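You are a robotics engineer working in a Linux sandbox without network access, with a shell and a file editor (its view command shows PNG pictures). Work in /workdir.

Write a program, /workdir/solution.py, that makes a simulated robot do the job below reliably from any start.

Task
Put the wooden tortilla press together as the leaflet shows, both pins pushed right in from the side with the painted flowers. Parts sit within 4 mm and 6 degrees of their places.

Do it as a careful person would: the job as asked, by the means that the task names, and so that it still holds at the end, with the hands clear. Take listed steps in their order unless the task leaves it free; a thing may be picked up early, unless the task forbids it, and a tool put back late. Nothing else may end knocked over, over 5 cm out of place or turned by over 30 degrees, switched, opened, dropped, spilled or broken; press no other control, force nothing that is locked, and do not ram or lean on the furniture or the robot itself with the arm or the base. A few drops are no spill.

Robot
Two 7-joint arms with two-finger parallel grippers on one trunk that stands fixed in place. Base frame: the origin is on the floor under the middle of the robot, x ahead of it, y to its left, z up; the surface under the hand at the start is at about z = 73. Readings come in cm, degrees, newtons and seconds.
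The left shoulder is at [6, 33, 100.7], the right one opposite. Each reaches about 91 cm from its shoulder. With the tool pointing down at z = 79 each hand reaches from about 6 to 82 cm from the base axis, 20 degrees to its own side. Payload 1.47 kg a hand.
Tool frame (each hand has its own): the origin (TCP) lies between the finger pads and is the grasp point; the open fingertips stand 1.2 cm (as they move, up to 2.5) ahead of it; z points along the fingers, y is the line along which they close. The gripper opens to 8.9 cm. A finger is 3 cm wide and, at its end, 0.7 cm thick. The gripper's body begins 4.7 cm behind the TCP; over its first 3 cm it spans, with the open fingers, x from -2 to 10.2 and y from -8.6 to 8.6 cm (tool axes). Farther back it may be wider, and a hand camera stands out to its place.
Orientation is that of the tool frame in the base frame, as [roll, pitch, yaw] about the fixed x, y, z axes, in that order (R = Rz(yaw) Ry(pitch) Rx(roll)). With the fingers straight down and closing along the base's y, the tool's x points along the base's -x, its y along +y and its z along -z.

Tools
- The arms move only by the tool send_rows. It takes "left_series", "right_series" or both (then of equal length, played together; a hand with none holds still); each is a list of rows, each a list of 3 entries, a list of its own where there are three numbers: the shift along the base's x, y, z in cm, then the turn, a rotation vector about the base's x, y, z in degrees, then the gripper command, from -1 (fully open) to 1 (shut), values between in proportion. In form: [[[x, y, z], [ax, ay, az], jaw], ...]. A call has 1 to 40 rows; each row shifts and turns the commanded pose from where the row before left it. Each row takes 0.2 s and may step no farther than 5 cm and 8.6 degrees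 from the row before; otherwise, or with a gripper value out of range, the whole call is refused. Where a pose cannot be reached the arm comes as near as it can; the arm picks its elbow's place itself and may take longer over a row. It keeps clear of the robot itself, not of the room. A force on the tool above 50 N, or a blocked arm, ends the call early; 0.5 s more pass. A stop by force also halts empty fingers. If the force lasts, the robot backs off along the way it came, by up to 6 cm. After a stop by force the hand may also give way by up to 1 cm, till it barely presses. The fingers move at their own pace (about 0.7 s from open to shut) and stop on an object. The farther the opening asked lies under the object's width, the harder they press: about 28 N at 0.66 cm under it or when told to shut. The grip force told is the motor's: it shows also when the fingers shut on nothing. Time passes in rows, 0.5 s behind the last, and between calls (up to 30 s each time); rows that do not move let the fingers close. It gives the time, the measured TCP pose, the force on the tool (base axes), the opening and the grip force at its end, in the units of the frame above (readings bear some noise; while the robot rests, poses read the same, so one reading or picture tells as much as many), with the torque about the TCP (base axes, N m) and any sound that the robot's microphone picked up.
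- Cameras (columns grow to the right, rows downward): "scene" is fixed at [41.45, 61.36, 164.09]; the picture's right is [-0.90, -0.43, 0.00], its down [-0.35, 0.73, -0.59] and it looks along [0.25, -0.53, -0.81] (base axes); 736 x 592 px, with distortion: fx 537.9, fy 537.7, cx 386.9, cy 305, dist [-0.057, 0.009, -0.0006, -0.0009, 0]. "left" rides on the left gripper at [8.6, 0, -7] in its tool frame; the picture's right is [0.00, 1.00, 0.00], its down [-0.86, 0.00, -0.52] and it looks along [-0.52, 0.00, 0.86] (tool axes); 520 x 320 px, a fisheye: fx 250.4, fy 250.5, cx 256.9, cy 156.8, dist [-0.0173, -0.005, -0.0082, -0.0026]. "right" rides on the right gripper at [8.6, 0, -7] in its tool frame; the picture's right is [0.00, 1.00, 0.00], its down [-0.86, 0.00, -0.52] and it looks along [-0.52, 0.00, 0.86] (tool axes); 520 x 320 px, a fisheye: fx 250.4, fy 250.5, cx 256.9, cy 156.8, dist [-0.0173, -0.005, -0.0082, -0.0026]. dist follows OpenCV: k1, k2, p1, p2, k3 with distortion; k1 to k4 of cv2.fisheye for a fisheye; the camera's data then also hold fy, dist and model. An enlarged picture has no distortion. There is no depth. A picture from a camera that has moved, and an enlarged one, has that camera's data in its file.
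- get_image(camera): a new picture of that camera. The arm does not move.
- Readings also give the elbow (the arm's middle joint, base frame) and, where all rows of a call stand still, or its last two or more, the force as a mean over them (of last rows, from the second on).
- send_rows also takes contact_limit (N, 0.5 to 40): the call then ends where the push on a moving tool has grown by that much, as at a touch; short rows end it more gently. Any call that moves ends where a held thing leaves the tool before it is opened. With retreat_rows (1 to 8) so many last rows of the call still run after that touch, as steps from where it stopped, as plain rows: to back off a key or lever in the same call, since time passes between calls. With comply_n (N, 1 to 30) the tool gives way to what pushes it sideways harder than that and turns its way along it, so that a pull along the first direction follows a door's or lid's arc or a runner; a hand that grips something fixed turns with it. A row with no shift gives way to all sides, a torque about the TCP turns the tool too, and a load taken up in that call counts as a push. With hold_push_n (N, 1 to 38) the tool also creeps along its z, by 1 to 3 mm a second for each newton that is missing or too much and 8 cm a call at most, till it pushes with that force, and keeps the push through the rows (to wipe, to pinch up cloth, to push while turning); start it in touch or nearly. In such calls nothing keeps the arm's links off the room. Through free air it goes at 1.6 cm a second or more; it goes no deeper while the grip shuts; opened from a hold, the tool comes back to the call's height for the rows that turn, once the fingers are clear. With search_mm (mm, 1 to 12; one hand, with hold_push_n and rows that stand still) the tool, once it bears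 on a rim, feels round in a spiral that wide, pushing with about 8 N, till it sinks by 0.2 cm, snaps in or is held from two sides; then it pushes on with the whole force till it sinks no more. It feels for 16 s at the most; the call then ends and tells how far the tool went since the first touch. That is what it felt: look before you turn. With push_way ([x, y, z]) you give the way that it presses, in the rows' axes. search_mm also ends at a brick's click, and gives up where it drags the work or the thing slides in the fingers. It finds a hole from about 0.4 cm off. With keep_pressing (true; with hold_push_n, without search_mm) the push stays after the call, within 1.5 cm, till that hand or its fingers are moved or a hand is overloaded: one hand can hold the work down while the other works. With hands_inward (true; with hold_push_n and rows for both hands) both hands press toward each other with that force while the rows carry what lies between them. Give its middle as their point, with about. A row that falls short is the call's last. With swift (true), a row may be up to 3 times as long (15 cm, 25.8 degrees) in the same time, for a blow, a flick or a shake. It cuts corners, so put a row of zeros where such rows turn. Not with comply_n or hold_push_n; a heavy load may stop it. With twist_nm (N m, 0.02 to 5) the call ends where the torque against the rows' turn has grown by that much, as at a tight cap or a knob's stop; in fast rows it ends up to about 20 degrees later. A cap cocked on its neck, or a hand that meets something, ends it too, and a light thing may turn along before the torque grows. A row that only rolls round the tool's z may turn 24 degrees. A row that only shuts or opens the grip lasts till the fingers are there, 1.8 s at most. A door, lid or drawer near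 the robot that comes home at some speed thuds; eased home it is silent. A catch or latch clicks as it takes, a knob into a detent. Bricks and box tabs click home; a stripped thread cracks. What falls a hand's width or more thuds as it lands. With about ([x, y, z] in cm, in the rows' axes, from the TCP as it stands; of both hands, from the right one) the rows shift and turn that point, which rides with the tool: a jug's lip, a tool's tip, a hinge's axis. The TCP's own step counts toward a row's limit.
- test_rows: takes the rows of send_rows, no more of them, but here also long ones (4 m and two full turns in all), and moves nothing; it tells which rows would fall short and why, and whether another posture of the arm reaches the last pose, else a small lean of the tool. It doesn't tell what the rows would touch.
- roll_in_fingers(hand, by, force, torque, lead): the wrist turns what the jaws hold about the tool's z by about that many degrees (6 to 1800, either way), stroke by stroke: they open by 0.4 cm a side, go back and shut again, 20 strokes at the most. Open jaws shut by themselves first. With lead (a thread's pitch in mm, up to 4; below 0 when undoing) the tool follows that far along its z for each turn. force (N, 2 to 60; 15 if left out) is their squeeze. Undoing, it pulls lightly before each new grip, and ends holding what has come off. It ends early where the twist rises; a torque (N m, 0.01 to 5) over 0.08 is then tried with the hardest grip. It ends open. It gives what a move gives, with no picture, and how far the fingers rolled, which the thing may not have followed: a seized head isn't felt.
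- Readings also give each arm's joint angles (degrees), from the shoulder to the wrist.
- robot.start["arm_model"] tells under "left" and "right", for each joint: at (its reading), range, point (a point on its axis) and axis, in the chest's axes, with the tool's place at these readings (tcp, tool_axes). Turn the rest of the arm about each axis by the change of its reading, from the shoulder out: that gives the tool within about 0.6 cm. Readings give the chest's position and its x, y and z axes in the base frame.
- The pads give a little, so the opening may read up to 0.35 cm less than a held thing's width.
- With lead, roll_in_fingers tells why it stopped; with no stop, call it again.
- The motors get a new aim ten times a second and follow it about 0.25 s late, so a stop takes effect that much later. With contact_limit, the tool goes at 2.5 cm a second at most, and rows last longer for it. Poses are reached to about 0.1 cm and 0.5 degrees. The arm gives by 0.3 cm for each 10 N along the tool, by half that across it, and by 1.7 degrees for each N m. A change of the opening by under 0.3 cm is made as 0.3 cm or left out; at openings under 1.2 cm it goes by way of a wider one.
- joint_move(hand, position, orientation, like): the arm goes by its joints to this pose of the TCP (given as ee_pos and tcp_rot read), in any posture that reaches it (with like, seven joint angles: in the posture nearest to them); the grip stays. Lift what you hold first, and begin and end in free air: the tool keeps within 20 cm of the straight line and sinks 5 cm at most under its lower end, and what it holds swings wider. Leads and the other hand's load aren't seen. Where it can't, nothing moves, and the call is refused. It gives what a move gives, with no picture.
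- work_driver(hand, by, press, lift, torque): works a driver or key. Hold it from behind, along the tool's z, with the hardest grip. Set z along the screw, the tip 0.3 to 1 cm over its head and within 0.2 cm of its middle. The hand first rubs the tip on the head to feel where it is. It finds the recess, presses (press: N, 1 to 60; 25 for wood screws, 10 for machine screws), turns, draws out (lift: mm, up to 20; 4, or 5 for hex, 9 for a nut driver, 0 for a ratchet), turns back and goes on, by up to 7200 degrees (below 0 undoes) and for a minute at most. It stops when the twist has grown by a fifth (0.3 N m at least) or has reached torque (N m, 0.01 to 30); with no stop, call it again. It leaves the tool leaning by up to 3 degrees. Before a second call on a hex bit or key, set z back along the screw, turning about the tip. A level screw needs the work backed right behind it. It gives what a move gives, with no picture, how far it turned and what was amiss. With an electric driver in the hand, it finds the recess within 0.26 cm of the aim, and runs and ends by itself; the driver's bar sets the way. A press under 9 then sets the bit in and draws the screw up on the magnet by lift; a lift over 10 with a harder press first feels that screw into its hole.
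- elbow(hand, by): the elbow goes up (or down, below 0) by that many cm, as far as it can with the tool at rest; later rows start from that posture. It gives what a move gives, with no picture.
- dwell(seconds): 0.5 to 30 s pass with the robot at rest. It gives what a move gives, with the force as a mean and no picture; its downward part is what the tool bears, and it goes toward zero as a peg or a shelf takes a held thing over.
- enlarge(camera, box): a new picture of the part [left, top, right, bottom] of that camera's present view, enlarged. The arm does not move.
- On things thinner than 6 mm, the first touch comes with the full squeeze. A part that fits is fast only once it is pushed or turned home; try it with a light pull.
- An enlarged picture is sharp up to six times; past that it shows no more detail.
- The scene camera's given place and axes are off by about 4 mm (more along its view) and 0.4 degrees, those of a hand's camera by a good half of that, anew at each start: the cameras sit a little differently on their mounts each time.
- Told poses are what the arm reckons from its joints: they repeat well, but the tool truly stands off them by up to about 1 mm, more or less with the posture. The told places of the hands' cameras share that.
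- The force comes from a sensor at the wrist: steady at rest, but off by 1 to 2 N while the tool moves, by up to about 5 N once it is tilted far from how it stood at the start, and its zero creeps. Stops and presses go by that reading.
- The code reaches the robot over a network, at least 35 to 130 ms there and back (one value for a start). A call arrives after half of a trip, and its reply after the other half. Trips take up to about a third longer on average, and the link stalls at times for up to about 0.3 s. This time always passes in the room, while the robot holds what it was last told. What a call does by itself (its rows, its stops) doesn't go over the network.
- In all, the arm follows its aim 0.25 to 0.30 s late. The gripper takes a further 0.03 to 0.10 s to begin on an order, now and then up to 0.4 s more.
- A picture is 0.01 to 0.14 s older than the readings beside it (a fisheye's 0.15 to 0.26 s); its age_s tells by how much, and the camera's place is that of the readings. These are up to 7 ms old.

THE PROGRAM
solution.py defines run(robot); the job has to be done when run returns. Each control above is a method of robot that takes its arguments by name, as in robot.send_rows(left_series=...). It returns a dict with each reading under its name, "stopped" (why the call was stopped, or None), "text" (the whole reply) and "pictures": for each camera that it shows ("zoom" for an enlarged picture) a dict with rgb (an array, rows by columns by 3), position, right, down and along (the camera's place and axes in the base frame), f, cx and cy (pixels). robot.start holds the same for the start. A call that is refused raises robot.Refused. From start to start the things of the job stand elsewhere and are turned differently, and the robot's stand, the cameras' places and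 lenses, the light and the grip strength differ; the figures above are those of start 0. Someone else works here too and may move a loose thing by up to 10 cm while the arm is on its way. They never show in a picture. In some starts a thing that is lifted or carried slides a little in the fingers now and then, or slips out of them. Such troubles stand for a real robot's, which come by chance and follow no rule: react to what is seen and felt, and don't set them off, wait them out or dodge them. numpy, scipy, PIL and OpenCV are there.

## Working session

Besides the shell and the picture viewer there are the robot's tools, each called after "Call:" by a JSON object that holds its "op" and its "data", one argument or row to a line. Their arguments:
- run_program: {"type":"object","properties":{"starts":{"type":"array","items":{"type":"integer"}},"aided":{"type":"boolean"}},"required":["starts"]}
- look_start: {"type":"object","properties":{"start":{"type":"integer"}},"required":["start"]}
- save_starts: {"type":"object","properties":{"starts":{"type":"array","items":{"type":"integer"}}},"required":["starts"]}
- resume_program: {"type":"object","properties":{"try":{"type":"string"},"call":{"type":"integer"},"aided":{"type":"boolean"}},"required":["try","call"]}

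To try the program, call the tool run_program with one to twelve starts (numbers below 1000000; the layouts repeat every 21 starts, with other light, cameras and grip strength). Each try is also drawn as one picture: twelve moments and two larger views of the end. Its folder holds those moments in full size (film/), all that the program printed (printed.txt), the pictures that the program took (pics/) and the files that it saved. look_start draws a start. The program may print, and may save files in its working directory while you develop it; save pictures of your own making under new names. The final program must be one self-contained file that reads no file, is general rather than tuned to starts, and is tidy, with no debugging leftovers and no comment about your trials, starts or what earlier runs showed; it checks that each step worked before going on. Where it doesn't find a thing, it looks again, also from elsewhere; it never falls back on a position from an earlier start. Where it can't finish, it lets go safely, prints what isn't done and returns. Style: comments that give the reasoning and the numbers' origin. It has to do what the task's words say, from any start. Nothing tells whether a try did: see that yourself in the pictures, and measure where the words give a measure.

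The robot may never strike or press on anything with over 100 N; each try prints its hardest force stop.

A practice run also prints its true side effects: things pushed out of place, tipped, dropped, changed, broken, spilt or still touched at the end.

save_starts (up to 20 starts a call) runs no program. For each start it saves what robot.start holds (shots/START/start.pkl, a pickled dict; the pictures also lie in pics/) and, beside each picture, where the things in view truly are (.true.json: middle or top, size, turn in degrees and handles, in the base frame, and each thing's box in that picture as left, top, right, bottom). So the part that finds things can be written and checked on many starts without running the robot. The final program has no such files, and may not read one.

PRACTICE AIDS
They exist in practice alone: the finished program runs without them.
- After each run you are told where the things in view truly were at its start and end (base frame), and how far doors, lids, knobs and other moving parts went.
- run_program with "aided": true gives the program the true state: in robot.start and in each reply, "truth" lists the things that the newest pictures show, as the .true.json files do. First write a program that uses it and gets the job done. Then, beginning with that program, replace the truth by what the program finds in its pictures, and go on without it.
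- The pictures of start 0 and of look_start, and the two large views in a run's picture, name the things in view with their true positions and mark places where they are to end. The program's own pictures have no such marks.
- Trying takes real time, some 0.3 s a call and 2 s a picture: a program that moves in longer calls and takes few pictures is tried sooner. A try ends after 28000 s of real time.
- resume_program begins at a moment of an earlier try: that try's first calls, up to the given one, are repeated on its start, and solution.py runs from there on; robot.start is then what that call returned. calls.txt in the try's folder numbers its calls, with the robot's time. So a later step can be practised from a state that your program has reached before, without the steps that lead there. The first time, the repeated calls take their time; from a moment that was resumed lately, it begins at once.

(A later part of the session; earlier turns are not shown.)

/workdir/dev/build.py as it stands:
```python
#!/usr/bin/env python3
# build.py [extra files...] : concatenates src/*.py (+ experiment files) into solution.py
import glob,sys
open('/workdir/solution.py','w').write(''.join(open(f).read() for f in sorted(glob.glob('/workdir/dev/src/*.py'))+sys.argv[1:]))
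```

```bash
cd /workdir; cat dev/src/70_job.py
```

```text
# --------------------------------------------------------------------------
# The job
# --------------------------------------------------------------------------

PUSHES = (8, 8, 11, 14)   # N, try by try
GENTLE = 4.5              # N; pushed sideways with 5.5 N or more, the loose base slides away
MOST_MOVES = 50           # eight parts, a few stopovers, and room for mishaps
MOST_SURVEYS = 4          # in a row, before a part counts as gone


class Job:
    def __init__(self, robot):
        self.rig = Rig(robot)
        self.bench = Bench(self.rig)
        self.planner = Planner(self.bench)

    def work(self):
        """Takes the steps in their order. After any trouble it frees the hand and goes on."""
        bench, move, surveys = self.bench, None, 0
        for left in range(MOST_MOVES, -3, -1):
            try:
                if move:
                    self.free_hand(move)
                    bench.park(move.arm)
                    move = None
                step = next(iter(bench.open_steps()), None)
                if left <= 0 or surveys > MOST_SURVEYS or not step:
                    for arm in self.rig.arms:
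                        bench.park(arm)
                    if step or self.inspect():
                        return
                elif bench.changed or all(part.kind is not step.kind for part in bench.loose_parts()):
                    surveys += 1
                    bench.survey()
                else:
                    move = self.planner.next_move(step)
                    surveys = 0
                    self.carry_out(move)
                    move = None
            except (Trouble, self.rig.robot.Refused) as trouble:
                print(f"Trying again: {trouble}.")

    def carry_out(self, move):
        if not self.approach(move):
            return
        if not move.entry.width:
            return self.drag(move)
        self.pick(move)
        if move.step:
            self.install(move)
        else:
            self.put_down(move, move.to)

    def inspect(self):
        """With the hands away, sees from both sides that all is still in its place."""
        bench = self.bench
        outline = np.vstack([apply(part.T, part.shape.corners) for part in bench.parts])
        views = [self.rig.zoom(arm, outline) for arm in self.rig.arms]
        bench.track_base(views, [], [view.wobble for view in views])
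        return bench.confirm(views, bench.parts)

    # ---- taking and leaving

    def approach(self, move):
        """Brings the hand over the part, and tells whether a closer look bears the plan out."""
        bench, arm, part, entry = self.bench, move.arm, move.part, move.entry
        bench.park(self.rig.other(arm))
        bench.travel(arm, raised(part.T @ entry.T, HOVER), entry.width + SLACK)
        self.look_closely(move)
        planned, move.origin = move.origin, part.T
        return gap(planned @ entry.T, part.T @ entry.T)[0] < 0.6

    def look_closely(self, move):
        bench, arm, part = self.bench, move.arm, move.part
        views = [self.rig.look(arm.name), self.rig.look("scene")]
        if not bench.confirm(views, bench.loose_parts()):
            raise Trouble("a part has been moved")
        if bench.settle(part):
            estimate = refit(views[:1], part.shape, part.T, bench.screens(part), (0.3, 0.3, 0.08), (1, 1, 5))
        else:
            length = np.eye(3)[np.ptp(part.shape.corners, axis=0).argmax()]
            rolled = [part.T @ turned(length, roll) for roll in (0, -8, 8, -16, 16)]
            views.append(self.side_view(move))
            estimates = fits(views, part.shape, rolled, bench.screens(part), 0.4, [view.wobble for view in views[1:]])
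            # The survey had more views, so it takes a clearly better fit to overrule it.
            estimate = max(estimates, key=lambda estimate: estimate.support - gap(estimate.T, part.T)[1] / 150)
        if estimate.support < SEEN_WELL:
            bench.lose(part)
            raise Trouble(f"the {part.kind.name} isn't where it was")
        part.T = estimate.T
        bench.settle(part)

    def pick(self, move):
        bench, arm, part = self.bench, move.arm, move.part
        tool = part.T @ move.entry.T
        arm.go(raised(tool, HOVER - 1))
        arm.go(tool, contact_limit=TOUCH)
        if gap(arm.T, tool)[0] < 0.4:
            arm.fingers(0)
        # Gripped askew, a part may square itself only as it comes off the table.
        if not self.holds(move, move.entry.width - move.grasp.width + 0.8):
            arm.failures.append(tool)
            self.let_go(move)
            bench.lose(part)
            raise Trouble(f"the fingers didn't get hold of the {part.kind.name}")
        arm.load, arm.grip = part, move.grips[0]
        for step in bench.open_steps():
            if step.kind is part.kind and step.begun(inv(bench.press) @ part.T):
                # It sticks in the press, and comes out the way it went in.
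                tool = shifted(tool, (bench.press @ step.goal - part.T)[:3, 3]
                               - (step.stroke + 1) * bench.press[:3, :3] @ step.way)
                if arm.go(tool, 0.5, contact_limit=PUSHES[-1]):
                    self.let_go(move)
                    raise Trouble(f"the {step.text} is stuck")
        arm.go(shifted(tool, (HOVER - 3) * Z))
        self.see_load(move)

    def drag(self, move):
        arm, tool = move.arm, move.part.T @ move.entry.T
        arm.failures.append(tool)         # if it has to be done again, then in another way
        arm.go(shifted(tool, 2 * Z), opening=0)
        if arm.go(shifted(tool, -1 * Z), 0.25, contact_limit=4):
            # The push takes a second to build up; without it the fingers would slide off.
            end = shifted(arm.T, (move.to - move.part.T)[:3, 3] * [1, 1, 0])
            arm.follow([arm.T] * 7 + glide(arm.T, end, 0.4), hold_push_n=TOUCH, push_way=[0, 0, -1])
        arm.go(shifted(arm.T, HOVER * Z))
        self.bench.lose(move.part)

    def holds(self, move, over=0.25):
        # The pads give by up to 0.35 cm.
        return -0.38 < move.arm.opening - move.grasp.width < over

    def side_view(self, move):
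        """The part as the parked hand sees it, with 3 cm of its surroundings."""
        corners = apply(move.part.T, move.part.shape.corners)
        return self.rig.zoom(self.rig.other(move.arm), np.vstack([corners + 3 * axis for axis in (X, -X, Y, -Y, Z, -Z)]))

    def see_load(self, move, views=None):
        """Fits the held part as it was last seen, and if that won't do, as it may have slid."""
        arm, part = move.arm, move.part
        if not self.holds(move):
            raise Trouble(f"the {part.kind.name} has slipped out")
        tool, others, pads = arm.T, self.bench.screens(part), apply(arm.T, 1.2 * Z)
        unsure = []
        if views is None:
            views = [self.rig.look(arm.name), self.side_view(move)]
            unsure = [views[1].wobble]
        droop = unit(tool[:3, 1] * (np.cross(apply(part.T, part.shape.middle) - pads, -Z) @ tool[:3, 1]))

        def fitted(guess, slide, turn):
            # The pads centre and square the part; it can only slide and turn between them.
            held = Estimate(guess, (slide, 0.12, slide), (0.4, turn, 0.4), apply(inv(guess), pads), tool[:3, :3], part.shape)
            for wobble in unsure:
                wobble.move(-wobble.x)
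            fit(views, [held], others, 0.3, unsure)
            return held

        def merit(held):
            # An outline speaks for a pose by as much as it fits better than a false one.
            return (held.support - 0.3) * held.seen

        best = unmoved = fitted(tool @ move.grips[-1], 0.15, 0.7)
        to_beat = merit(unmoved) + 0.07 * unmoved.seen + 0.5
        for angle, slide, start in itertools.product((0, 6, 14, 25), (0, 0.5, 1.0, 1.5, 2.0, 2.5, 3.0, -0.5), move.grips):
            if best.support > 0.85:
                break
            held = fitted(pose(pads - slide * Z, angle * droop) @ pose(-pads) @ tool @ start, 0.3, 3)
            if merit(held) > to_beat:
                best, to_beat = held, merit(held) + 0.01 * held.seen
            if slide < 0 and best.support > 0.7:
                break
        if best.support < SEEN_FAIRLY:
            raise Trouble(f"the {part.kind.name} isn't to be seen in the fingers")
        arm.grip = inv(tool) @ best.T
        if best is not unmoved:
            move.grips[1:] = [arm.grip]
        return best

    def put_down(self, move, place):
        arm = move.arm
        self.bench.travel(arm, shifted(place @ inv(arm.grip), 3.5 * Z))
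        self.see_load(move)
        arm.go(shifted(place @ inv(arm.grip), 2.5 * Z))
        arm.go(shifted(place @ inv(arm.grip), -2 * Z), step=0.25, contact_limit=4)
        if not self.holds(move):
            raise Trouble(f"the {move.part.kind.name} has slipped out")
        self.let_go(move)
        move.part.T = place
        if not self.bench.settle(move.part):
            self.bench.lose(move.part)

    def let_go(self, move, back=0 * Z):
        arm = move.arm
        if arm.load:
            arm.load.T, arm.load = arm.T @ arm.grip, None
        arm.fingers(max(move.grasp.width + SLACK, min(arm.opening + 0.6, FULL_OPENING)))
        clear = shifted(arm.T, back)
        arm.follow(glide(arm.T, clear, 1) + glide(clear, raised(clear, HOVER), 1.5))

    def free_hand(self, move):
        """Leaves the hand empty after a move that has failed."""
        bench, arm, part = self.bench, move.arm, move.part
        if not arm.load:
            return
        if arm.opening > 0.5:
            with contextlib.suppress(Trouble):
                self.see_load(move)
                place = self.planner.place_to_leave(move)
                if place is not None:
                    return self.put_down(move, place)
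        # However it hangs, there is room for it where it came from. With no way there, it goes straight down.
        tool = move.origin @ move.entry.T
        if arm.opening > 0.5:
            arm.failures.append(tool)
            with contextlib.suppress(Trouble):
                bench.travel(arm, shifted(tool, HOVER * Z))
        if arm.opening > 0.5:
            arm.go(shifted(arm.T, (tool - arm.T)[2, 3] * Z), contact_limit=4)
            self.let_go(move)
        arm.load = None
        bench.lose(part)

    # ---- putting into the press

    def measure(self, move):
        """Fits the part and the press in the same close-ups, from above and from the side:
        their distance then owes nothing to how the cameras or the arms really stand.
        Gives the part's estimate and those of the parts at its hinge."""
        bench, rig, arm, part, step = self.bench, self.rig, move.arm, move.part, move.step
        hinge = apply(bench.press @ step.goal, list(itertools.product((-3, 3), (-4, 4), (-step.goal[2, 3], 2))))
        skin = apply(part.T, part.shape.skin)
        near = skin[np.linalg.norm(part.shape.skin, axis=1) < (5 if part.shape.radius > 10 else 10)]
        side = rig.zoom(rig.other(arm), np.vstack([hinge, skin, apply(bench.press, BASE.corners)]))
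        views = [rig.look(arm.name), rig.zoom(arm, np.vstack([hinge, near])),
                 side, rig.zoom(rig.other(arm), np.vstack([hinge, near]))]
        views[-1].wobble = side.wobble
        base, others = bench.track_base(views, bench.hinge(step), [side.wobble])
        estimate = self.see_load(move, views) if arm.load else refit(views, part.shape, part.T, bench.screens(part), 0.3, 3)
        fit(views, [estimate, base, *others.values()], bench.things(part, *others), 0.1, [side.wobble])
        bench.move_press(base.T)
        if arm.load:
            arm.grip = inv(arm.T) @ estimate.T
        return estimate, others

    def install(self, move):
        bench, arm, step, part = self.bench, move.arm, move.step, move.part
        place, play = inv(bench.press) @ move.to, np.zeros(3)

        def way():
            return bench.press[:3, :3] @ step.way

        def tool(back, aside=0 * Z):
            return bench.press @ shifted(place, play + aside - back * step.way) @ inv(arm.grip)

        def line_up():
            for left in (3, 2, 1, 0):
                _, others = self.measure(move)
                if step.kind not in (SHORT, TALL):
                    offsets = [bench.press[:3, :3].T @ (seen.T - other.T)[:3, 3] for other, seen in others.items()]
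                    play[:2] = np.mean(offsets, 0)[:2]
                if self.planner.cost_as_held(move, bench.press @ place, step) == np.inf:
                    raise Trouble(f"the {step.text} has shifted too far in the fingers")
                back, entry = tool(step.stroke + 2), tool(step.stroke + 0.6)
                miss = ((entry - arm.T) @ arm.grip @ np.r_[step.tip, 1])[:3]
                if not left or (np.linalg.norm(np.cross(way(), miss)) < 0.06 and gap(arm.T, entry)[0] < 0.3):
                    return
                # Back and forth in one call: the joints then stick the same way as in the push.
                arm.follow(glide(arm.T, back, 1.5, 4) + glide(back, entry, 0.5) + [entry], contact_limit=TOUCH)

        def left():
            return (tool(0) - arm.T)[:3, 3] @ way()

        def shake_in(back, push):
            # A chamfer locks on a rim by friction; 7 mm of advance in small circles shake it past.
            arm.follow([tool(back - 0.022 * k, apply(turned(step.way, 45 * k), 0.03 * min(k, 32 - k, 4) * X))
                        for k in range(33)], contact_limit=push)

        def feed_pin(push):
            # Only the short shakes are firm, at each of its three holes, so the base can't be shoved far.
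            free, load = arm.force, 0
            for _ in range(4):
                arm.go(tool(-0.3), 0.3, contact_limit=GENTLE - load)
                if left() > 0.45:
                    shake_in(left(), push)
                load = max((free - arm.force) @ way(), 0)
                if left() < 0.45 or load > GENTLE - 1.5:
                    return

        bench.travel(arm, shifted(tool(step.stroke + 2), (3 + 2 * step.way[2]) * Z))
        for push in PUSHES:
            line_up()
            if step.kind is PIN_KIND:
                feed_pin(push)
            else:
                if step.kind in (SHORT, TALL):
                    shake_in(step.stroke + 0.2, push)
                arm.go(tool(-0.2), 0.3, contact_limit=push)
            if not self.holds(move):
                raise Trouble(f"the {step.text} has slipped out")
            if left() < 0.45:
                break
            arm.go(shifted(arm.T, (left() - step.stroke - 1.5) * way()), 0.5)
        else:
            arm.failures.append(tool(0))
            bench.changed = True
            raise Trouble(f"the {step.text} doesn't go in")
        self.let_go(move, -way() * [1, 1, 0])
        part.T = bench.press @ place
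        self.check_place(move, place)

    def check_place(self, move, place):
        """Sees that the part sits in its place with the fingers gone, and pushes it home if need be."""
        bench, part, step = self.bench, move.part, move.step
        for pushes_left in (2, 1, 0):
            estimate, _ = self.measure(move)
            if estimate.support < SEEN_FAIRLY:
                bench.lose(part)
                raise Trouble(f"the {step.text} isn't to be seen in its place")
            part.T, goal = estimate.T, bench.press @ place
            if (step.off(inv(bench.press) @ part.T) < 0.6 * ALLOWED).all():
                part.T, part.step = goal, step
                return
            if not pushes_left or step.kind not in (SHORT, TALL, PIN_KIND):
                raise Trouble(f"the {step.text} doesn't sit in its place")
            self.push_home(move, goal)

    def push_home(self, move, goal):
        """Pushes on the part's end with the fingers shut."""
        arm, part, way = move.arm, move.part, self.bench.press[:3, :3] @ move.step.way
        ready = goal @ move.grasp.T
        while min(clearances(hand_shape(0), ready, [(part.shape, part.T), (part.shape, goal)])) < 0.5:
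            ready = shifted(ready, -0.2 * way)
        over = shifted(ready, HOVER * Z)
        arm.follow(glide(arm.T, over, 1.5) + [over] * 3, 0)
        arm.go(ready, contact_limit=TOUCH)
        arm.go(shifted(ready, (gap(part.T, goal)[0] + 1) * way), 0.2, contact_limit=PUSHES[2])
        arm.follow(glide(arm.T, ready, 1) + glide(ready, over, 1.5))
        part.T = goal


def run(robot):
    job = Job(robot)
    job.work()
    undone = [step.text for step in job.bench.open_steps()]
    print("Not done: " + ", ".join(undone) + "." if undone else "The press is together.")
```

```bash
cd /workdir; python3 dev/build.py dev/dbg.py; wc -l solution.py
```

```text
2163 solution.py
```

Call:
{"op": "run_program", "data": {
  "starts": [2113,2118,2112,2114],
  "aided": true
}}

```text
start 2113: the program ran to its end; ended at 1544 s after 933 calls; force stops 0; side effects: none; picture: runs/031_start2113/film.png
truly, at the start (base frame, cm): short post middle [67.7, -25.2, 77.6], turned -90.0 degrees; short post middle [63.2, -41.8, 77.6], turned -12.0 degrees; tall post middle [69.0, -40.5, 79.0], turned 8.0 degrees; tall post middle [78.2, -15.2, 79.0], turned 169.0 degrees; wooden press plate middle [66.6, 30.3, 76.3], turned -57.0 degrees; wooden press lever middle [42.3, -4.0, 74.8], turned 65.0 degrees; press pin middle [54.1, -25.3, 75.6], turned -90.0 degrees; press pin middle [54.1, -32.3, 75.6], turned -90.0 degrees; wooden press base middle [65.7, -5.2, 75.6], turned -90.0 degrees
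truly, at the end (base frame, cm): short post middle [69.0, 7.7, 78.5], turned 92.0 degrees; short post middle [64.0, 7.4, 78.5], turned 92.0 degrees; tall post middle [69.9, -14.9, 79.9], turned 92.0 degrees; tall post middle [64.8, -15.1, 79.9], turned -88.0 degrees; wooden press plate middle [66.8, -1.4, 79.7], turned -88.0 degrees; wooden press lever middle [66.9, -1.5, 83.4], turned -88.0 degrees; press pin middle [66.0, 7.5, 80.6], turned -88.0 degrees; press pin middle [66.7, -15.0, 83.3], turned -86.0 degrees; coconut bar middle [39.0, 64.1, 73.9], turned -175.0 degrees; milk fudge middle [53.0, 65.1, 73.9], turned 176.0 degrees; pink gift box right outer wall middle [42.0, 77.4, 73.1], turned to -0.0 degrees (shut 90.0, open 0.0)
truly, parts that move: pink gift box right inner wall turns from 90 (shut) to 0 (open) degrees: 0 at the start, 0 to 0 on the way, 0 at the end; pink gift box right wall top turns from 90 (shut) to 0 (open) degrees: 0 at the start, 0 to 0 on the way, 0 at the end; pink gift box right front ear turns from 90 (shut) to 0 (open) degrees: -0 at the start, -0 to -0 on the way, -0 at the end; pink gift box right outer wall turns from 90 (shut) to 0 (open) degrees: -0 at the start, -0 to -0 on the way, -0 at the end; pink gift box right lid wing turns from 90 (shut) to 0 (open) degrees: 0 at the start, 0 to 0 on the way, 0 at the end; pink gift box right back ear turns from 90 (shut) to 0 (open) degrees: 0 at the start, 0 to 0 on the way, 0 at the end
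Trying again: the short post has slipped out.
Trying again: the short post has slipped out.
Trying again: the right arm stopped on its way: stopped in row 10 (right hand): the held thing left the tool; the commanded pose is now the measured one.
Trying again: the fingers didn't get hold of the short post.
Trying again: the left arm stopped on its way: stopped in row 37 (left hand): the held thing left the tool; the commanded pose is now the measured one.
Trying again: the left arm stopped on its way: stopped in row 6 (left hand): the held thing left the tool; the commanded pose is now the measured one.
Trying again: the pin has slipped out.
The press is together.

start 2118: the program ran to its end; ended at 471 s after 342 calls; force stops 0; side effects: none; picture: runs/031_start2118/film.png
truly, at the start (base frame, cm): short post middle [77.5, -6.5, 77.6], turned 102.0 degrees; short post middle [69.6, -43.8, 77.6], turned -86.0 degrees; tall post middle [74.5, -40.3, 79.0], turned -36.0 degrees; tall post middle [75.2, -30.2, 79.0], turned -90.0 degrees; wooden press plate middle [61.7, 22.3, 76.3], turned 107.0 degrees; wooden press lever middle [43.2, -21.8, 74.6], turned -85.0 degrees; press pin middle [54.1, -30.3, 75.6], turned -90.0 degrees; press pin middle [54.1, -37.3, 75.6], turned -90.0 degrees; wooden press base middle [65.7, -10.2, 75.6], turned -90.0 degrees; press board middle [63.7, -10.2, 74.3], turned -90.0 degrees
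truly, at the end (base frame, cm): short post middle [63.2, 1.1, 78.5], turned 91.0 degrees; short post middle [68.2, 1.1, 78.5], turned -90.0 degrees; tall post middle [68.3, -21.5, 79.9], turned -90.0 degrees; tall post middle [63.2, -21.5, 79.9], turned -90.0 degrees; wooden press plate middle [65.8, -7.8, 79.7], turned -90.0 degrees; wooden press lever middle [65.8, -8.1, 83.4], turned -90.0 degrees; press pin middle [65.2, -21.5, 83.3], turned -90.0 degrees; press pin middle [65.2, 1.1, 80.6], turned -90.0 degrees; coconut bar middle [39.0, 59.1, 73.9], turned -175.0 degrees; milk fudge middle [53.0, 60.1, 73.9], turned 176.0 degrees; pink gift box right outer wall middle [42.0, 72.4, 73.1], turned to -0.0 degrees (shut 90.0, open 0.0)
truly, parts that move: pink gift box right lid wing turns from 90 (shut) to 0 (open) degrees: 0 at the start, 0 to 0 on the way, 0 at the end; pink gift box right inner wall turns from 90 (shut) to 0 (open) degrees: 0 at the start, 0 to 0 on the way, 0 at the end; pink gift box right back ear turns from 90 (shut) to 0 (open) degrees: 0 at the start, 0 to 0 on the way, 0 at the end; pink gift box right wall top turns from 90 (shut) to 0 (open) degrees: 0 at the start, 0 to 0 on the way, 0 at the end; pink gift box right front ear turns from 90 (shut) to 0 (open) degrees: -0 at the start, -0 to -0 on the way, -0 at the end; pink gift box right outer wall turns from 90 (shut) to 0 (open) degrees: -0 at the start, -0 to -0 on the way, -0 at the end
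The press is together.

start 2112: the program ran to its end; ended at 908 s after 528 calls; force stops 0; side effects: none; picture: runs/031_start2112/film.png
truly, at the start (base frame, cm): short post middle [70.6, -14.6, 77.6], turned -89.0 degrees; short post middle [80.1, -21.0, 77.6], turned 119.0 degrees; tall post middle [74.3, -27.0, 79.0], turned -139.0 degrees; tall post middle [79.2, -8.1, 79.0], turned 55.0 degrees; wooden press plate middle [71.7, 36.0, 76.3], turned 91.0 degrees; wooden press lever middle [47.2, 12.1, 75.2], turned -110.0 degrees; press pin middle [54.1, -15.3, 75.6], turned -90.0 degrees; press pin middle [54.1, -22.3, 75.6], turned -90.0 degrees; wooden press base middle [65.7, 4.8, 75.6], turned -90.0 degrees; press board middle [63.7, 4.8, 74.3], turned -90.0 degrees
truly, at the end (base frame, cm): short post middle [63.2, 16.1, 78.5], turned 90.0 degrees; short post middle [68.2, 16.1, 78.5], turned 90.0 degrees; tall post middle [68.3, -6.5, 79.9], turned -90.0 degrees; tall post middle [63.2, -6.5, 79.9], turned 90.0 degrees; wooden press plate middle [65.8, 7.1, 79.7], turned -90.0 degrees; wooden press lever middle [65.8, 7.0, 83.4], turned -89.0 degrees; press pin middle [65.2, 16.1, 80.6], turned -90.0 degrees; press pin middle [65.2, -6.4, 83.3], turned -89.0 degrees; coconut bar middle [39.0, 74.1, 73.9], turned -175.0 degrees
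Trying again: the short post has slipped out.
Trying again: the left arm stopped on its way: stopped in row 36 (left hand): the held thing left the tool; the commanded pose is now the measured one.
The press is together.

start 2114: the program ran to its end; ended at 504 s after 338 calls; force stops 0; side effects: none; picture: runs/031_start2114/film.png
truly, at the start (base frame, cm): short post middle [64.2, -19.2, 77.6], turned -74.0 degrees; short post middle [65.2, -30.8, 77.6], turned -58.0 degrees; tall post middle [71.6, -37.0, 79.0], turned -179.0 degrees; tall post middle [77.4, -17.4, 79.0], turned -66.0 degrees; wooden press plate middle [66.8, 31.1, 76.3], turned -121.0 degrees; wooden press lever middle [38.1, -7.4, 74.3], turned 79.0 degrees; press pin middle [54.1, -20.3, 75.6], turned -90.0 degrees; press pin middle [54.1, -27.3, 75.6], turned -90.0 degrees; wooden press base middle [65.7, -0.2, 75.6], turned -90.0 degrees; press board middle [63.7, -0.2, 74.3], turned -90.0 degrees
truly, at the end (base frame, cm): short post middle [68.2, 11.0, 78.5], turned -90.0 degrees; short post middle [63.2, 11.1, 78.5], turned 90.0 degrees; tall post middle [68.3, -11.5, 79.9], turned -90.0 degrees; tall post middle [63.2, -11.5, 79.9], turned -90.0 degrees; wooden press plate middle [65.8, 2.1, 79.7], turned -90.0 degrees; wooden press lever middle [65.8, 1.9, 83.4], turned -89.0 degrees; press pin middle [65.2, 11.0, 80.6], turned -90.0 degrees; press pin middle [65.2, -11.5, 83.3], turned -90.0 degrees; coconut bar middle [39.0, 69.1, 73.9], turned -175.0 degrees; milk fudge middle [53.0, 70.1, 73.9], turned 176.0 degrees
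truly, parts that move: pink gift box right inner wall turns from 90 (shut) to 0 (open) degrees: 0 at the start, 0 to 0 on the way, 0 at the end
The press is together.
```

```bash
cd /workdir; python3 dev/sumry.py runs/031_start2113 runs/031_start2112 | cut -c1-170; grep -n -B7 '^!! Trying' runs/031_start2113/log.txt | cut -c1-260
```

```text
##### runs/031_start2113
== survey 1  | m0 sup 1.00 b1.00 F0 c0  
far short p sh r  1.3 w1.8 f 20 | m5 sup 0.89 b0.86 F3 c0   off0.05/0.4
near short  sh r  0.4 w1.8 f 10 | m0 sup 1.00 b1.00 F1 c1   !! Trying again: the short post has slipped out.
== survey 2  | m0 sup 1.00 b1.00 F0 c0  
near short  sh r  0.4 w1.8 f 10 | m0 sup 1.00 b1.00 F1 c1   !! Trying again: the short post has slipped out.
== survey 3  | m0 sup 1.00 b1.00 F0 c0  
near short  sh r  0.4 w1.8 f 10 | m0 sup 1.00 b1.00 F1 c1   !! Trying again: the right arm stopped on its way: stopped in row 10 (
== survey 4  | m0 sup 1.00 b1.00 F0 c0  
near short  sh r  6.2 w0 s  0 | m0 sup 1.00 b1.00 F6 c1  
== survey 5  | m0 sup 1.00 b1.00 F0 c0  
near short  sh r 14.6 w5.8 s 19 | m0 sup 1.00 b1.00 F5 c1   !! Trying again: the fingers didn't get hold of the short post.
== survey 6  | m0 sup 1.00 b1.00 F0 c0  
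near short  sh r 12.6 w5.4 s  0 | m0 sup 1.00 b1.00 F6 c1 P(1.1,0.9,-12) 
near short  sh l  7.3 w3.0 s 40 | m0 sup 1.00 b1.00 F1 c1   !! Trying again: the left arm stopped on its way: stopped in row 37 (l
== survey 7  | m0 sup 1.00 b1.00 F0 c0  
near short  sh r  7.3 w3.0 s 40 | m0 sup 1.00 b1.00 F1 c1  
near short  sh l  0.3 w1.8 f 10 | m3 sup 0.89 b0.67 F4 c0   off0.03/0.4
plate       pl l  0.7 w3.0 f 10 | m0 sup 1.00 b1.00 F5 c1   !! Trying again: the left arm stopped on its way: stopped in row 6 (le
== survey 8  | m0 sup 1.00 b1.00 F0 c0  
plate       pl l  0.7 w3.0 f 10 | m4 sup 0.70 b0.59 F5 c0   off0.04/0.1
plate's pin pi r  6.8 w5.0 s 11 | m0 sup 1.00 b1.00 F3 c1   !! Trying again: the pin has slipped out.
== survey 9  | m0 sup 1.00 b1.00 F0 c0  
plate's pin pi r  2.3 w2.3 f  0 | m5 sup 0.71 b0.53 F2 c0   off0.07/0.3
far tall po ta r  0.1 w1.8 f 10 | m3 sup 0.90 b0.76 F5 c0   off0.04/0.8
near tall p ta r  1.1 w1.8 f 20 | m3 sup 0.88 b0.65 F4 c0   off0.05/0.5
lever       le r  0.6 w3.0 f  6 | m5 sup 0.90 b0.72 F2 c0   off0.05/179.9
lever's pin pi r  2.5 w2.3 f  0 | m3 sup 0.68 b0.69 F2 c0 S(-0.2,0.1,8)S(-0.2,0.1,8)  off0.06/0.2
##### runs/031_start2112
== survey 1  | m0 sup 1.00 b1.00 F0 c0  
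far short p sh r  2.6 w1.8 s  0 | m0 sup 1.00 b1.00 F1 c1   !! Trying again: the short post has slipped out.
== survey 2  | m0 sup 1.00 b1.00 F0 c0  
far short p sh r  2.6 w1.8 s  0 | m0 sup 1.00 b1.00 F2 c1  
far short p sh l  0.1 w1.8 f 10 | m0 sup 1.00 b1.00 F1 c1   !! Trying again: the left arm stopped on its way: stopped in row 36 (l
== survey 3  | m0 sup 1.00 b1.00 F0 c0  
far short p sh r  3.9 w3.0 f 30 | m3 sup 0.94 b0.83 F3 c0   off0.06/0.6
near short  sh l 10.9 w3.0 s  0 | m0 sup 1.00 b1.00 F1 c1  
near short  sh r  7.3 w3.0 s 40 | m0 sup 1.00 b1.00 F1 c1  
near short  sh l  0.3 w1.8 f 10 | m3 sup 0.90 b0.57 F4 c0   off0.08/0.3
plate       pl l  0.2 w3.0 f  0 | m3 sup 0.64 b0.49 F6 c0   off0.05/0.1
plate's pin pi l  0.9 w2.3 f 10 | m4 sup 0.69 b0.57 F2 c1   off0.04/0.9
far tall po ta r  0.1 w1.8 f 10 | m3 sup 0.89 b0.68 F6 c0   off0.05/0.6
near tall p ta r  1.7 w1.8 f 30 | m3 sup 0.93 b0.59 F4 c0 S(-0.0,0.5,-0)  off0.05/0.2
lever       le l  1.1 w3.0 f  5 | m3 sup 0.73 b0.67 F3 c0   off0.12/0.9
lever's pin pi r  1.4 w2.3 f  0 | m3 sup 0.60 b0.51 F3 c0 P(-0.2,0.1,5)S(-0.2,0.1,6)S(-0.2,0.1,5)  off0.08/0.9
62-   #98 t174 send_rows r n19 {} at [ 63.32 -41.89  88.12] F [ 0.1 -0.1 -0.1] M [ 0.02  0.   -0.01] w 3.17 J [-24  36  21  82 -12  75  10]  
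63-  confirm d011_conf.jpg sh:0.83/29 pl:0.86/119 pi:0.97/8 ta:1.00/16 ta:0.76/32 le:0.89/104 pi:0.71/16
64-  close [ 63.17 -41.78  79.85] up [0. 0. 1.] sup 0.94 moved [-0.05 -0.07  0.    0.   -0.    0.58] err [-0.03  0.02  0.1 ]
65-   #102 t176 send_rows r n2 {} at [ 63.37 -41.78  87.05] F [-0.1  0.   0.1] M [ 0.01 -0.01 -0.01] w 3.17 J [-24  36  21  83 -12  73  10]  
66-   #103 t179 send_rows r n6 {'contact_limit': 6.0} at [ 63.35 -41.78  81.01] F [0. 0. 0.] M [ 0.01 -0.01 -0.01] w 3.17 J [-24  41  20  86 -13  66  10]  
67-   #104 t180 send_rows r n1 {} at [ 63.35 -41.79  81.02] F [-0.1 -0.2  0.1] M [ 0.01 -0.02 -0.01] w 1.79 J [-24  40  20  86 -13  66  10]  
68-   #105 t182 send_rows r n4 {} at [ 63.4  -41.83  85.07] F [-0.1  0.   0. ] M [ 0.01 -0.01 -0.02] w 0.0 J [-24  37  20  84 -12  70  10] STOP stopped in row 4 (right hand): the held thing left the tool; the commanded pose is now the measured one
69:!! Trying again: the short post has slipped out.
--
105-   #162 t284 send_rows r n31 {} at [ 63.4  -41.98  87.99] F [ 0.  -0.2  0.2] M [ 0.03  0.   -0.02] w 3.04 J [-25  36  21  82 -12  74  10]  
106-  confirm d015_conf.jpg sh:0.85/29 pl:0.86/119 pi:0.93/8 ta:1.00/16 ta:0.78/33 le:0.89/104 pi:0.69/16
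107-  close [ 63.25 -41.82  79.85] up [-0. -0.  1.] sup 0.95 moved [ 0.04  0.03  0.   -0.    0.    0.18] err [-0.05 -0.02  0.1 ]
108-   #166 t286 send_rows r n2 {} at [ 63.49 -41.88  87.03] F [0.3 0.3 0.1] M [-0.03  0.04  0.  ] w 3.04 J [-24  36  21  83 -12  73  10]  
109-   #167 t289 send_rows r n5 {'contact_limit': 6.0} at [ 63.44 -41.81  80.98] F [ 0.2 -0.2  0.2] M [ 0.02  0.01 -0.01] w 3.04 J [-25  41  21  86 -14  66  11]  
110-   #168 t290 send_rows r n1 {} at [ 63.45 -41.81  81.08] F [ 0.1 -0.2  0.2] M [ 0.02  0.01 -0.02] w 1.79 J [-25  41  21  86 -14  66  11]  
111-   #169 t291 send_rows r n4 {} at [ 63.38 -41.87  85.  ] F [0.4 0.  0.1] M [ 0.01  0.04 -0.01] w 0.0 J [-25  38  22  84 -13  70  10] STOP stopped in row 4 (right hand): the held thing left the tool; the commanded pose is now the measured one
112:!! Trying again: the short post has slipped out.
--
152-   #231 t397 send_rows r n2 {} at [ 63.29 -41.92  87.07] F [0.  0.1 0.3] M [-0.02  0.   -0.01] w 3.17 J [-7 34 -3 83  2 72  0]  
153-   #232 t400 send_rows r n6 {'contact_limit': 6.0} at [ 63.4  -41.93  81.  ] F [0.2 0.  0.5] M [-0.01  0.03  0.  ] w 3.17 J [-7 39 -3 86  2 65  0]  
154-   #233 t401 send_rows r n1 {} at [ 63.43 -41.94  81.04] F [-0.1 -0.4  0.8] M [ 0.01  0.   -0.01] w 1.79 J [-7 39 -3 87  2 64  0]  
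155-   #234 t402 send_rows r n4 {} at [ 63.38 -42.01  85.02] F [ 0.4  0.  -0.1] M [0.   0.05 0.  ] w 1.79 J [-7 36 -3 84  2 70  0]  
156-  load d020_load.jpg sup 0.96/28 [-0.05 -0.11 -0.03 -0.27 -0.41  0.02] err [0.02 0.05 0.13]
157-  picked slip [-0.05 -0.11 -0.03 -0.27 -0.41  0.02]
158-   #238 t405 send_rows r n18 {} at [ 63.12 -13.73  87.29] F [-0.2 -0.2  0.2] M [ 0.03 -0.03 -0.02] w 0.0 J [18 32 -3 88 10 62 69] STOP stopped in row 10 (right hand): the held thing left the tool; the commanded pose is now the measured one
159:!! Trying again: the right arm stopped on its way: stopped in row 10 (right hand): the held thing left the tool; the commanded pose is now the measured one.
--
245-  confirm d028_conf.jpg sh:0.93/20 pl:0.85/119 pi:0.39/11 ta:0.16/0 ta:0.76/18 le:0.90/109 pi:0.67/13
246-  close [ 59.7  -21.63  74.83] up [-0.  1.  0.] sup 0.96 moved [ 0.06  0.    0.21 -0.   -1.04 -0.  ] err [0.06 0.12 0.03]
247-   #368 t666 send_rows r n2 {} at [ 58.17 -21.42  83.35] F [ 0.3 -0.6 -0.2] M [ 0.08  0.05 -0.04] w 7.07 J [ -7  37  29  91 -25  75 170]  
248-   #369 t669 send_rows r n5 {'contact_limit': 6.0} at [ 58.18 -21.53  77.4 ] F [-0.5 -0.4 -0.4] M [0.05 0.05 0.01] w 7.07 J [ -5  42  26  92 -27  69 172]  
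249-   #370 t671 send_rows r n1 {} at [ 58.61 -21.21  78.45] F [-0.6 -0.6  1.3] M [ 0.07  0.03 -0.03] w 0.0 J [ -5  41  26  92 -27  70 172] STOP stopped in row 1 (right hand): the held thing left the tool; the commanded pose is now the measured one
250-   #371 t672 send_rows r n1 {} at [ 58.66 -21.59  78.42] F [-0.6 -4.7  1.9] M [0.07 0.04 0.03] w 4.29 J [ -5  41  26  92 -27  70 172]  
251-   #372 t674 send_rows r n6 {} at [ 58.5  -21.09  85.4 ] F [ 0.5 -0.4 -0.7] M [ 0.04  0.09 -0.04] w 4.32 J [ -5  35  27  90 -23  77 169]  
252:!! Trying again: the fingers didn't get hold of the short post.
--
314-   #458 t826 send_rows l n2 {} at [62.09 -7.33 86.39] F [ 0.5 -0.5  0.4] M [0.03 0.1  0.06] w 4.29 J [-129  -44  173   78  -42   56  100]  
315-   #459 t829 send_rows l n5 {'contact_limit': 6.0} at [62.24 -7.23 80.53] F [ 0.1 -0.6  0.7] M [0.03 0.09 0.05] w 4.29 J [-120  -51  158   80  -32   46   99]  
316-   #460 t830 send_rows l n1 {} at [62.23 -7.24 80.54] F [ 0.2 -0.2  0.9] M [-0.01  0.12  0.03] w 3.01 J [-120  -51  158   80  -32   46   99]  
317-   #461 t832 send_rows l n4 {} at [62.12 -7.38 84.47] F [ 0.6 -0.1  0.1] M [-0.02  0.13  0.03] w 3.01 J [-114  -49  151   80  -24   47   93]  
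318-  load d036_load.jpg sup 0.91/28 [-0.07  0.05 -0.18 -0.1  -0.01  0.12] err [-0.21 -0.21  0.24]
319-  picked slip [-0.07  0.05 -0.18 -0.1  -0.01  0.12]
320-   #465 t840 send_rows l n39 {} at [63.51 -5.25 88.42] F [ 0.3 -0.2 -0.2] M [0.03 0.03 0.02] w 0.0 J [-119  -35  151  102  -63   16  -81] STOP stopped in row 37 (left hand): the held thing left the tool; the commanded pose is now the measured one
321:!! Trying again: the left arm stopped on its way: stopped in row 37 (left hand): the held thing left the tool; the commanded pose is now the measured one.
--
407-   #586 t1046 send_rows l n2 {} at [66.15 30.69 84.99] F [ 0.4 -0.1  0.3] M [ 0.02  0.06 -0.02] w 4.35 J [ 11  29 -13  99  20  48 110]  
408-   #587 t1049 send_rows l n5 {'contact_limit': 6.0} at [66.13 30.77 79.03] F [ 0.1 -0.1  0.4] M [ 0.03  0.04 -0.02] w 4.35 J [ 10  35 -12 101  23  41 108]  
409-   #588 t1050 send_rows l n1 {} at [66.14 30.78 79.06] F [0.7 0.  0.8] M [0.16 0.14 0.04] w 3.01 J [ 10  35 -12 101  23  41 108]  
410-   #589 t1052 send_rows l n4 {} at [66.1  30.77 82.92] F [ 0.2 -0.5 -4.5] M [ 0.2   0.12 -0.03] w 3.01 J [ 11  31 -13 100  21  46 109]  
411-  load d049_load.jpg sup 0.78/132 [-0.06 -0.1   0.1   0.13 -0.34  0.03] err [-0.05 -0.19 -0.01]
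412-  picked slip [-0.06 -0.1   0.1   0.13 -0.34  0.03]
413-   #593 t1054 send_rows l n16 {} at [66.3  24.29 91.52] F [ 0.6 -0.1  0.2] M [ 0.03  0.09 -0.03] w 0.0 J [ 16  26 -12  93  16  57 113] STOP heard: thud | stopped in row 6 (left hand): the held thing left the tool; the commanded pose is now the measured one
414:!! Trying again: the left arm stopped on its way: stopped in row 6 (left hand): the held thing left the tool; the commanded pose is now the measured one.
--
475-   #691 t1206 send_rows r n28 {} at [ 50.7  -33.59  84.27] F [-0.7 -0.4 -0.1] M [ 0.08 -0.1  -0.03] w 6.27 J [-25   8  21 131  12  44  18]  
476-  confirm d059_conf.jpg pi:0.60/22 ta:0.97/14 ta:0.87/21 le:0.92/89 pi:0.67/20
477-  close [ 51.43 -32.34  75.67] up [-0.  0.  1.] sup 0.63 moved [ 0.05  0.21  0.    0.    0.   -0.11] err [ 0.94 -2.01  0.87]
478-   #694 t1208 send_rows r n2 {} at [ 50.92 -33.49  83.34] F [-0.4 -0.6 -0.1] M [ 0.11 -0.07 -0.02] w 6.27 J [-25   9  21 131  12  42  18]  
479-   #695 t1211 send_rows r n5 {'contact_limit': 6.0} at [ 51.35 -32.58  77.48] F [-0.5 -0.7  0.1] M [ 0.13 -0.09 -0.03] w 6.27 J [-26  18  23 132   8  33  20]  
480-   #696 t1216 send_rows r n1 {} at [ 51.43 -32.73  77.5 ] F [-0.3 -3.2  0.5] M [ 0.02 -0.05  0.7 ] w 3.49 J [-26  19  23 131   7  33  20]  
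481-   #697 t1218 send_rows r n4 {} at [ 51.47 -32.34  81.47] F [1.4 2.2 0.4] M [ 0.25 -0.22  0.16] w 2.69 J [-27  13  24 131  10  39  20]  
482:!! Trying again: the pin has slipped out.
```

```bash
cd /workdir; grep -n '^== \|^   p[il]\|^   sh' runs/031_start2113/log.txt | cut -c1-200; sed -n 195,215p runs/031_start2113/log.txt | cut -c1-240
```

```text
27:== survey 1 base [65.63 -5.31 77.35] -90.0 d003_surv.jpg
28:   short post [ 63.11 -41.84  77.7 ] tilt 0 sup 0.90 err [-0.09 -0.04  0.1 ]
29:   short post [ 67.64 -25.27  77.7 ] tilt 0 sup 0.85 err [-0.06 -0.07  0.1 ]
30:   plate [66.43 30.2  76.35] tilt 0 sup 0.87 err [-0.17 -0.1   0.05]
31:   pin [ 54.12 -32.26  75.67] tilt 0 sup 0.85 err [0.02 0.04 0.07]
35:   pin [ 54.11 -25.26  75.67] tilt 0 sup 0.83 err [0.01 0.04 0.07]
37:== far short post: short post right cost 1.3 w1.8 from [ 67.64 -25.27  79.85] to [68.14  6.   80.74] final tilt 20
61:== near short post: short post right cost 0.4 w1.8 from [ 63.11 -41.84  79.85] to [63.24  6.11 80.74] final tilt 10
95:== survey 2 base [65.67 -5.3  77.35] -90.0 d014_surv.jpg
96:   short post [ 63.2  -41.83  77.7 ] tilt 0 sup 0.58 err [-0.1  -0.03  0.1 ]
97:   plate [66.43 30.2  76.35] tilt 0 sup 0.85 err [-0.17 -0.1   0.05]
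98:   pin [ 54.12 -32.26  75.67] tilt 0 sup 0.87 err [0.02 0.04 0.07]
102:   pin [ 54.11 -25.26  75.67] tilt 0 sup 0.85 err [0.01 0.04 0.07]
104:== near short post: short post right cost 0.4 w1.8 from [ 63.2  -41.83  79.85] to [63.16  6.   80.75] final tilt 10
139:== survey 3 base [65.63 -5.29 77.35] -90.0 d018_surv.jpg
140:   short post [ 63.08 -41.95  77.7 ] tilt 0 sup 0.45 err [-0.12 -0.05  0.1 ]
141:   plate [66.43 30.2  76.35] tilt 0 sup 0.85 err [-0.17 -0.1   0.05]
142:   pin [ 54.12 -32.26  75.67] tilt 0 sup 0.88 err [0.02 0.04 0.07]
146:   pin [ 54.11 -25.26  75.67] tilt 0 sup 0.88 err [0.01 0.04 0.07]
148:== near short post: short post right cost 0.4 w1.8 from [ 63.08 -41.95  79.85] to [63.13  6.01 80.75] final tilt 10
189:== survey 4 base [65.64 -5.31 77.35] -90.0 d023_surv.jpg
190:   short post [ 66.35 -22.02  74.83] tilt 90 sup 0.43 err [-0.15 -0.02  0.03]
191:   plate [66.43 30.2  76.35] tilt 0 sup 0.84 err [-0.17 -0.1   0.05]
192:   pin [ 54.12 -32.26  75.67] tilt 0 sup 0.79 err [0.02 0.04 0.07]
196:   pin [ 54.11 -25.26  75.67] tilt 0 sup 0.82 err [0.01 0.04 0.07]
198:== near short post: short post right cost 6.2 w0 from [ 68.48 -21.76  74.83] to [ 59.48 -21.76  74.83] stopover tilt 0
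233:== survey 5 base [65.66 -5.29 77.35] -90.0 d027_surv.jpg
234:   short post [ 57.36 -22.01  74.83] tilt 90 sup 0.58 err [-0.14 -0.01  0.03]
235:   plate [66.43 30.2  76.35] tilt 0 sup 0.85 err [-0.17 -0.1   0.05]
236:   pin [ 54.12 -32.26  75.67] tilt 0 sup 0.84 err [0.02 0.04 0.07]
240:   pin [ 54.11 -25.26  75.67] tilt 0 sup 0.82 err [0.01 0.04 0.07]
242:== near short post: short post right cost 14.6 w5.8 ASKEW from [ 59.5  -21.72  74.83] to [63.77 -6.38 78.25] stopover tilt 19
280:== survey 6 base [66.28 -4.25 77.35] -88.9 d031_surv.jpg
281:   short post [ 57.88 -21.6   74.83] tilt 90 sup 0.51 err [-0.12  0.    0.03]
282:   plate [66.43 30.2  76.35] tilt 0 sup 0.84 err [-0.17 -0.1   0.05]
283:   pin [ 54.12 -32.26  75.67] tilt 0 sup 0.86 err [0.02 0.04 0.07]
287:   pin [ 54.11 -25.26  75.67] tilt 0 sup 0.85 err [0.01 0.04 0.07]
289:== near short post: short post right cost 12.6 w5.4 ASKEW from [ 59.95 -21.02  74.83] to [63.77 -6.38 78.25] stopover tilt 0
306:== near short post: short post left cost 7.3 w3.0 from [63.77 -6.38 78.23] to [65.64 -5.31 83.26] stopover tilt 40
352:== survey 7 base [66.84 -3.82 77.35] -87.9 d039_surv.jpg
353:   short post [ 62.34 -11.2   78.23] tilt 90 sup 0.77 err [-0.06 -0.1   0.03]
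354:   plate [66.43 30.2  76.35] tilt 0 sup 0.85 err [-0.17  0.    0.05]
355:   pin [ 54.12 -32.26  75.67] tilt 0 sup 0.77 err [ 0.72 -1.96  0.87]
359:   pin [ 53.46 -30.29  74.83] tilt 4 sup 0.89 err [0.06 0.01 0.03]
361:== near short post: short post right cost 7.3 w3.0 from [ 61.33 -13.09  78.23] to [51.14  0.68 79.86] stopover tilt 40
377:== near short post: short post left cost 0.3 w1.8 from [51.13  0.68 79.85] to [63.93  7.38 80.75] final tilt 10
402:== plate: plate left cost 0.7 w3.0 from [61.6  37.74 77.35] to [66.46  7.37 80.72] final tilt 10
443:== survey 8 base [66.86 -3.83 77.35] -87.9 d052_surv.jpg
444:   plate [66.68 30.11 76.35] tilt 0 sup 0.83 err [-0.12 -0.09  0.05]
445:   pin [ 54.12 -32.26  75.67] tilt 0 sup 0.82 err [ 0.72 -1.96  0.87]
449:   pin [ 53.46 -30.29  74.83] tilt 4 sup 0.86 err [0.06 0.01 0.03]
451:== plate: plate left cost 0.7 w3.0 from [61.81 37.63 77.35] to [66.44  7.46 80.75] final tilt 10
471:== plate's pin: pin right cost 6.8 w5.0 ASKEW from [ 51.21 -32.29  75.67] to [ 49.69 -10.81  75.06] stopover tilt 11
513:== survey 9 base [66.83 -3.82 77.35] -87.9 d062_surv.jpg
514:   pin [ 53.92 -27.94  74.83] tilt 4 sup 0.86 err [ 0.02 -0.04  0.03]
518:   pin [ 52.1  -32.37  74.83] tilt 4 sup 0.80 err [ 0.    0.03 -0.77]
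520:== plate's pin: pin right cost 2.3 w2.3 from [ 51.16 -27.06  75.06] to [63.02  7.35 80.75] final tilt 0
543:== far tall post: tall post right cost 0.1 w1.8 from [ 68.92 -40.57  82.55] to [ 69.94 -14.99  83.43] final tilt 10
564:== near tall post: tall post right cost 1.1 w1.8 from [ 78.1  -15.29  82.55] to [ 64.79 -15.05  83.46] final tilt 20
585:== lever: lever right cost 0.6 w3.0 from [47.91  8.06 75.54] to [ 67.26 -14.94  83.46] final tilt 6
608:== lever's pin: pin right cost 2.5 w2.3 from [ 49.2  -32.36  75.06] to [ 63.9  -15.08  83.47] final tilt 0
   lever [42.22 -4.09 74.97] tilt 174 sup 0.87 err [-0.08 -0.09  0.17]
   pin [ 54.11 -25.26  75.67] tilt 0 sup 0.82 err [0.01 0.04 0.07]
  mounts [-0.09  0.33 -0.83  0.19 -0.05  0.04] [-0.18  0.13 -0.4   0.19  0.16 -0.08] [-0.05  0.25  0.07  0.04  0.39  0.07]
== near short post: short post right cost 6.2 w0 from [ 68.48 -21.76  74.83] to [ 59.48 -21.76  74.83] stopover tilt 0
   #299 t539 send_rows r n40 {} at [ 66.48 -22.11  97.12] F [-0.1 -0.5  0.5] M [ 0.08 -0.02 -0.01] w 1.31 J [ -8  31  26  77 -14  75 -72]  
   #300 t541 send_rows r n6 {} at [ 66.42 -22.08  85.13] F [ 0.2 -0.4  0.2] M [ 0.06  0.02 -0.01] w 1.31 J [ -8  37  24  88 -17  59 -70]  
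  confirm d024_conf.jpg sh:0.71/21 pl:0.86/119 pi:0.65/8 ta:0.94/33 ta:1.00/6 le:0.97/56 pi:0.79/16
  close [ 68.61 -21.82  74.83] up [-0.  1. -0.] sup 0.93 moved [-0.07  0.    0.12  0.    0.02 -0.  ] err [-0.03 -0.08  0.03]
   #303 t543 send_rows r n5 {} at [ 66.47 -22.08  80.16] F [ 0.1 -0.3  0. ] M [ 0.04  0.01 -0.01] w 0.0 J [ -8  41  23  91 -18  52 -69]  
   #304 t546 send_rows r n14 {'contact_limit': 4} at [ 66.48 -22.02  78.08] F [ 0.4 -0.1  0.7] M [ 0.02  0.02 -0.01] w 0.0 J [ -7  43  22  90 -19  51 -68] STOP stopped in row 12 (right hand): the force on the tool changed by as much as was 
   #305 t552 send_rows r n30 {'hold_push_n': 6.0, 'push_way': [0, 0, -1]} at [ 57.48 -22.01  78.06] F [ 0.6 -0.3  6.2] M [ 0.07  0.05 -0.03] w 0.0 J [-11  28  24 115 -18  40 -66]  
   #306 t554 send_rows r n6 {} at [ 57.3  -22.08  84.66] F [ 0.4 -0.2  0.2] M [ 0.03  0.07 -0.02] w 0.0 J [-13  21  27 114 -13  48 -69]  
   #308 t563 send_rows r n40 {} at [ 33.13 -45.85 103.05] F [ 0.  -0.1  0.3] M [-0.01  0.01 -0.01] w 0.0 J [-54 -32   0 141  36  86  46]  
   #309 t565 send_rows r n6 {} at [ 31.   -47.91 102.98] F [ 0.  -0.2  0.1] M [ 0.02 -0.01  0.  ] w 0.0 J [-58 -29  -3 140  36  90  58]  
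   #310 t566 send_rows r n1 {} at [ 30.99 -47.96 102.99] F [-0.1 -0.3  0.1] M [ 0.03 -0.02 -0.02] w 8.9 J [-58 -29  -3 139  36  90  58]  
   #312 t575 send_rows l n40 {} at [ 38.8   26.56 102.99] F [ 0.1 -0.3  0.5] M [ 0.05  0.03 -0.01] w 8.9 J [ 18 -33  -8 138   0  70 -98]  
   #313 t578 send_rows l n11 {} at [ 40.4   22.15 101.88] F [ 0.1 -0.4  0.3] M [0.05 0.01 0.  ] w 8.9 J [  30  -23  -11  131   -4   72 -135]  
   #316 t580 send_rows l n9 {} at [55.55 14.19 98.91] F [-0.3 -0.3  0.1] M [ 0.05 -0.03 -0.01] w 8.9 J [  30   11  -10  100    2   69 -132]  
   #319 t583 send_rows l n12 {} at [69.5  35.11 99.94] F [ 0.1 -0.3  0.4] M [0.03 0.03 0.  ] w 8.9 J [   7   35  -15   64    8   82 -153]  
   #322 t587 send_rows l n13 {} at [68.52 11.17 98.84] F [ 0.2 -0.3  0.5] M [0.04 0.04 0.  ] w 8.9 J [ 29  44 -20  51  14  86 -73]  
   #325 t593 send_rows l n29 {} at [69.58 42.17 99.92] F [ 0.3 -0.5  0.5] M [ 0.07  0.04 -0.01] w 8.9 J [ 18  45 -50  59  33  88  60]  
```

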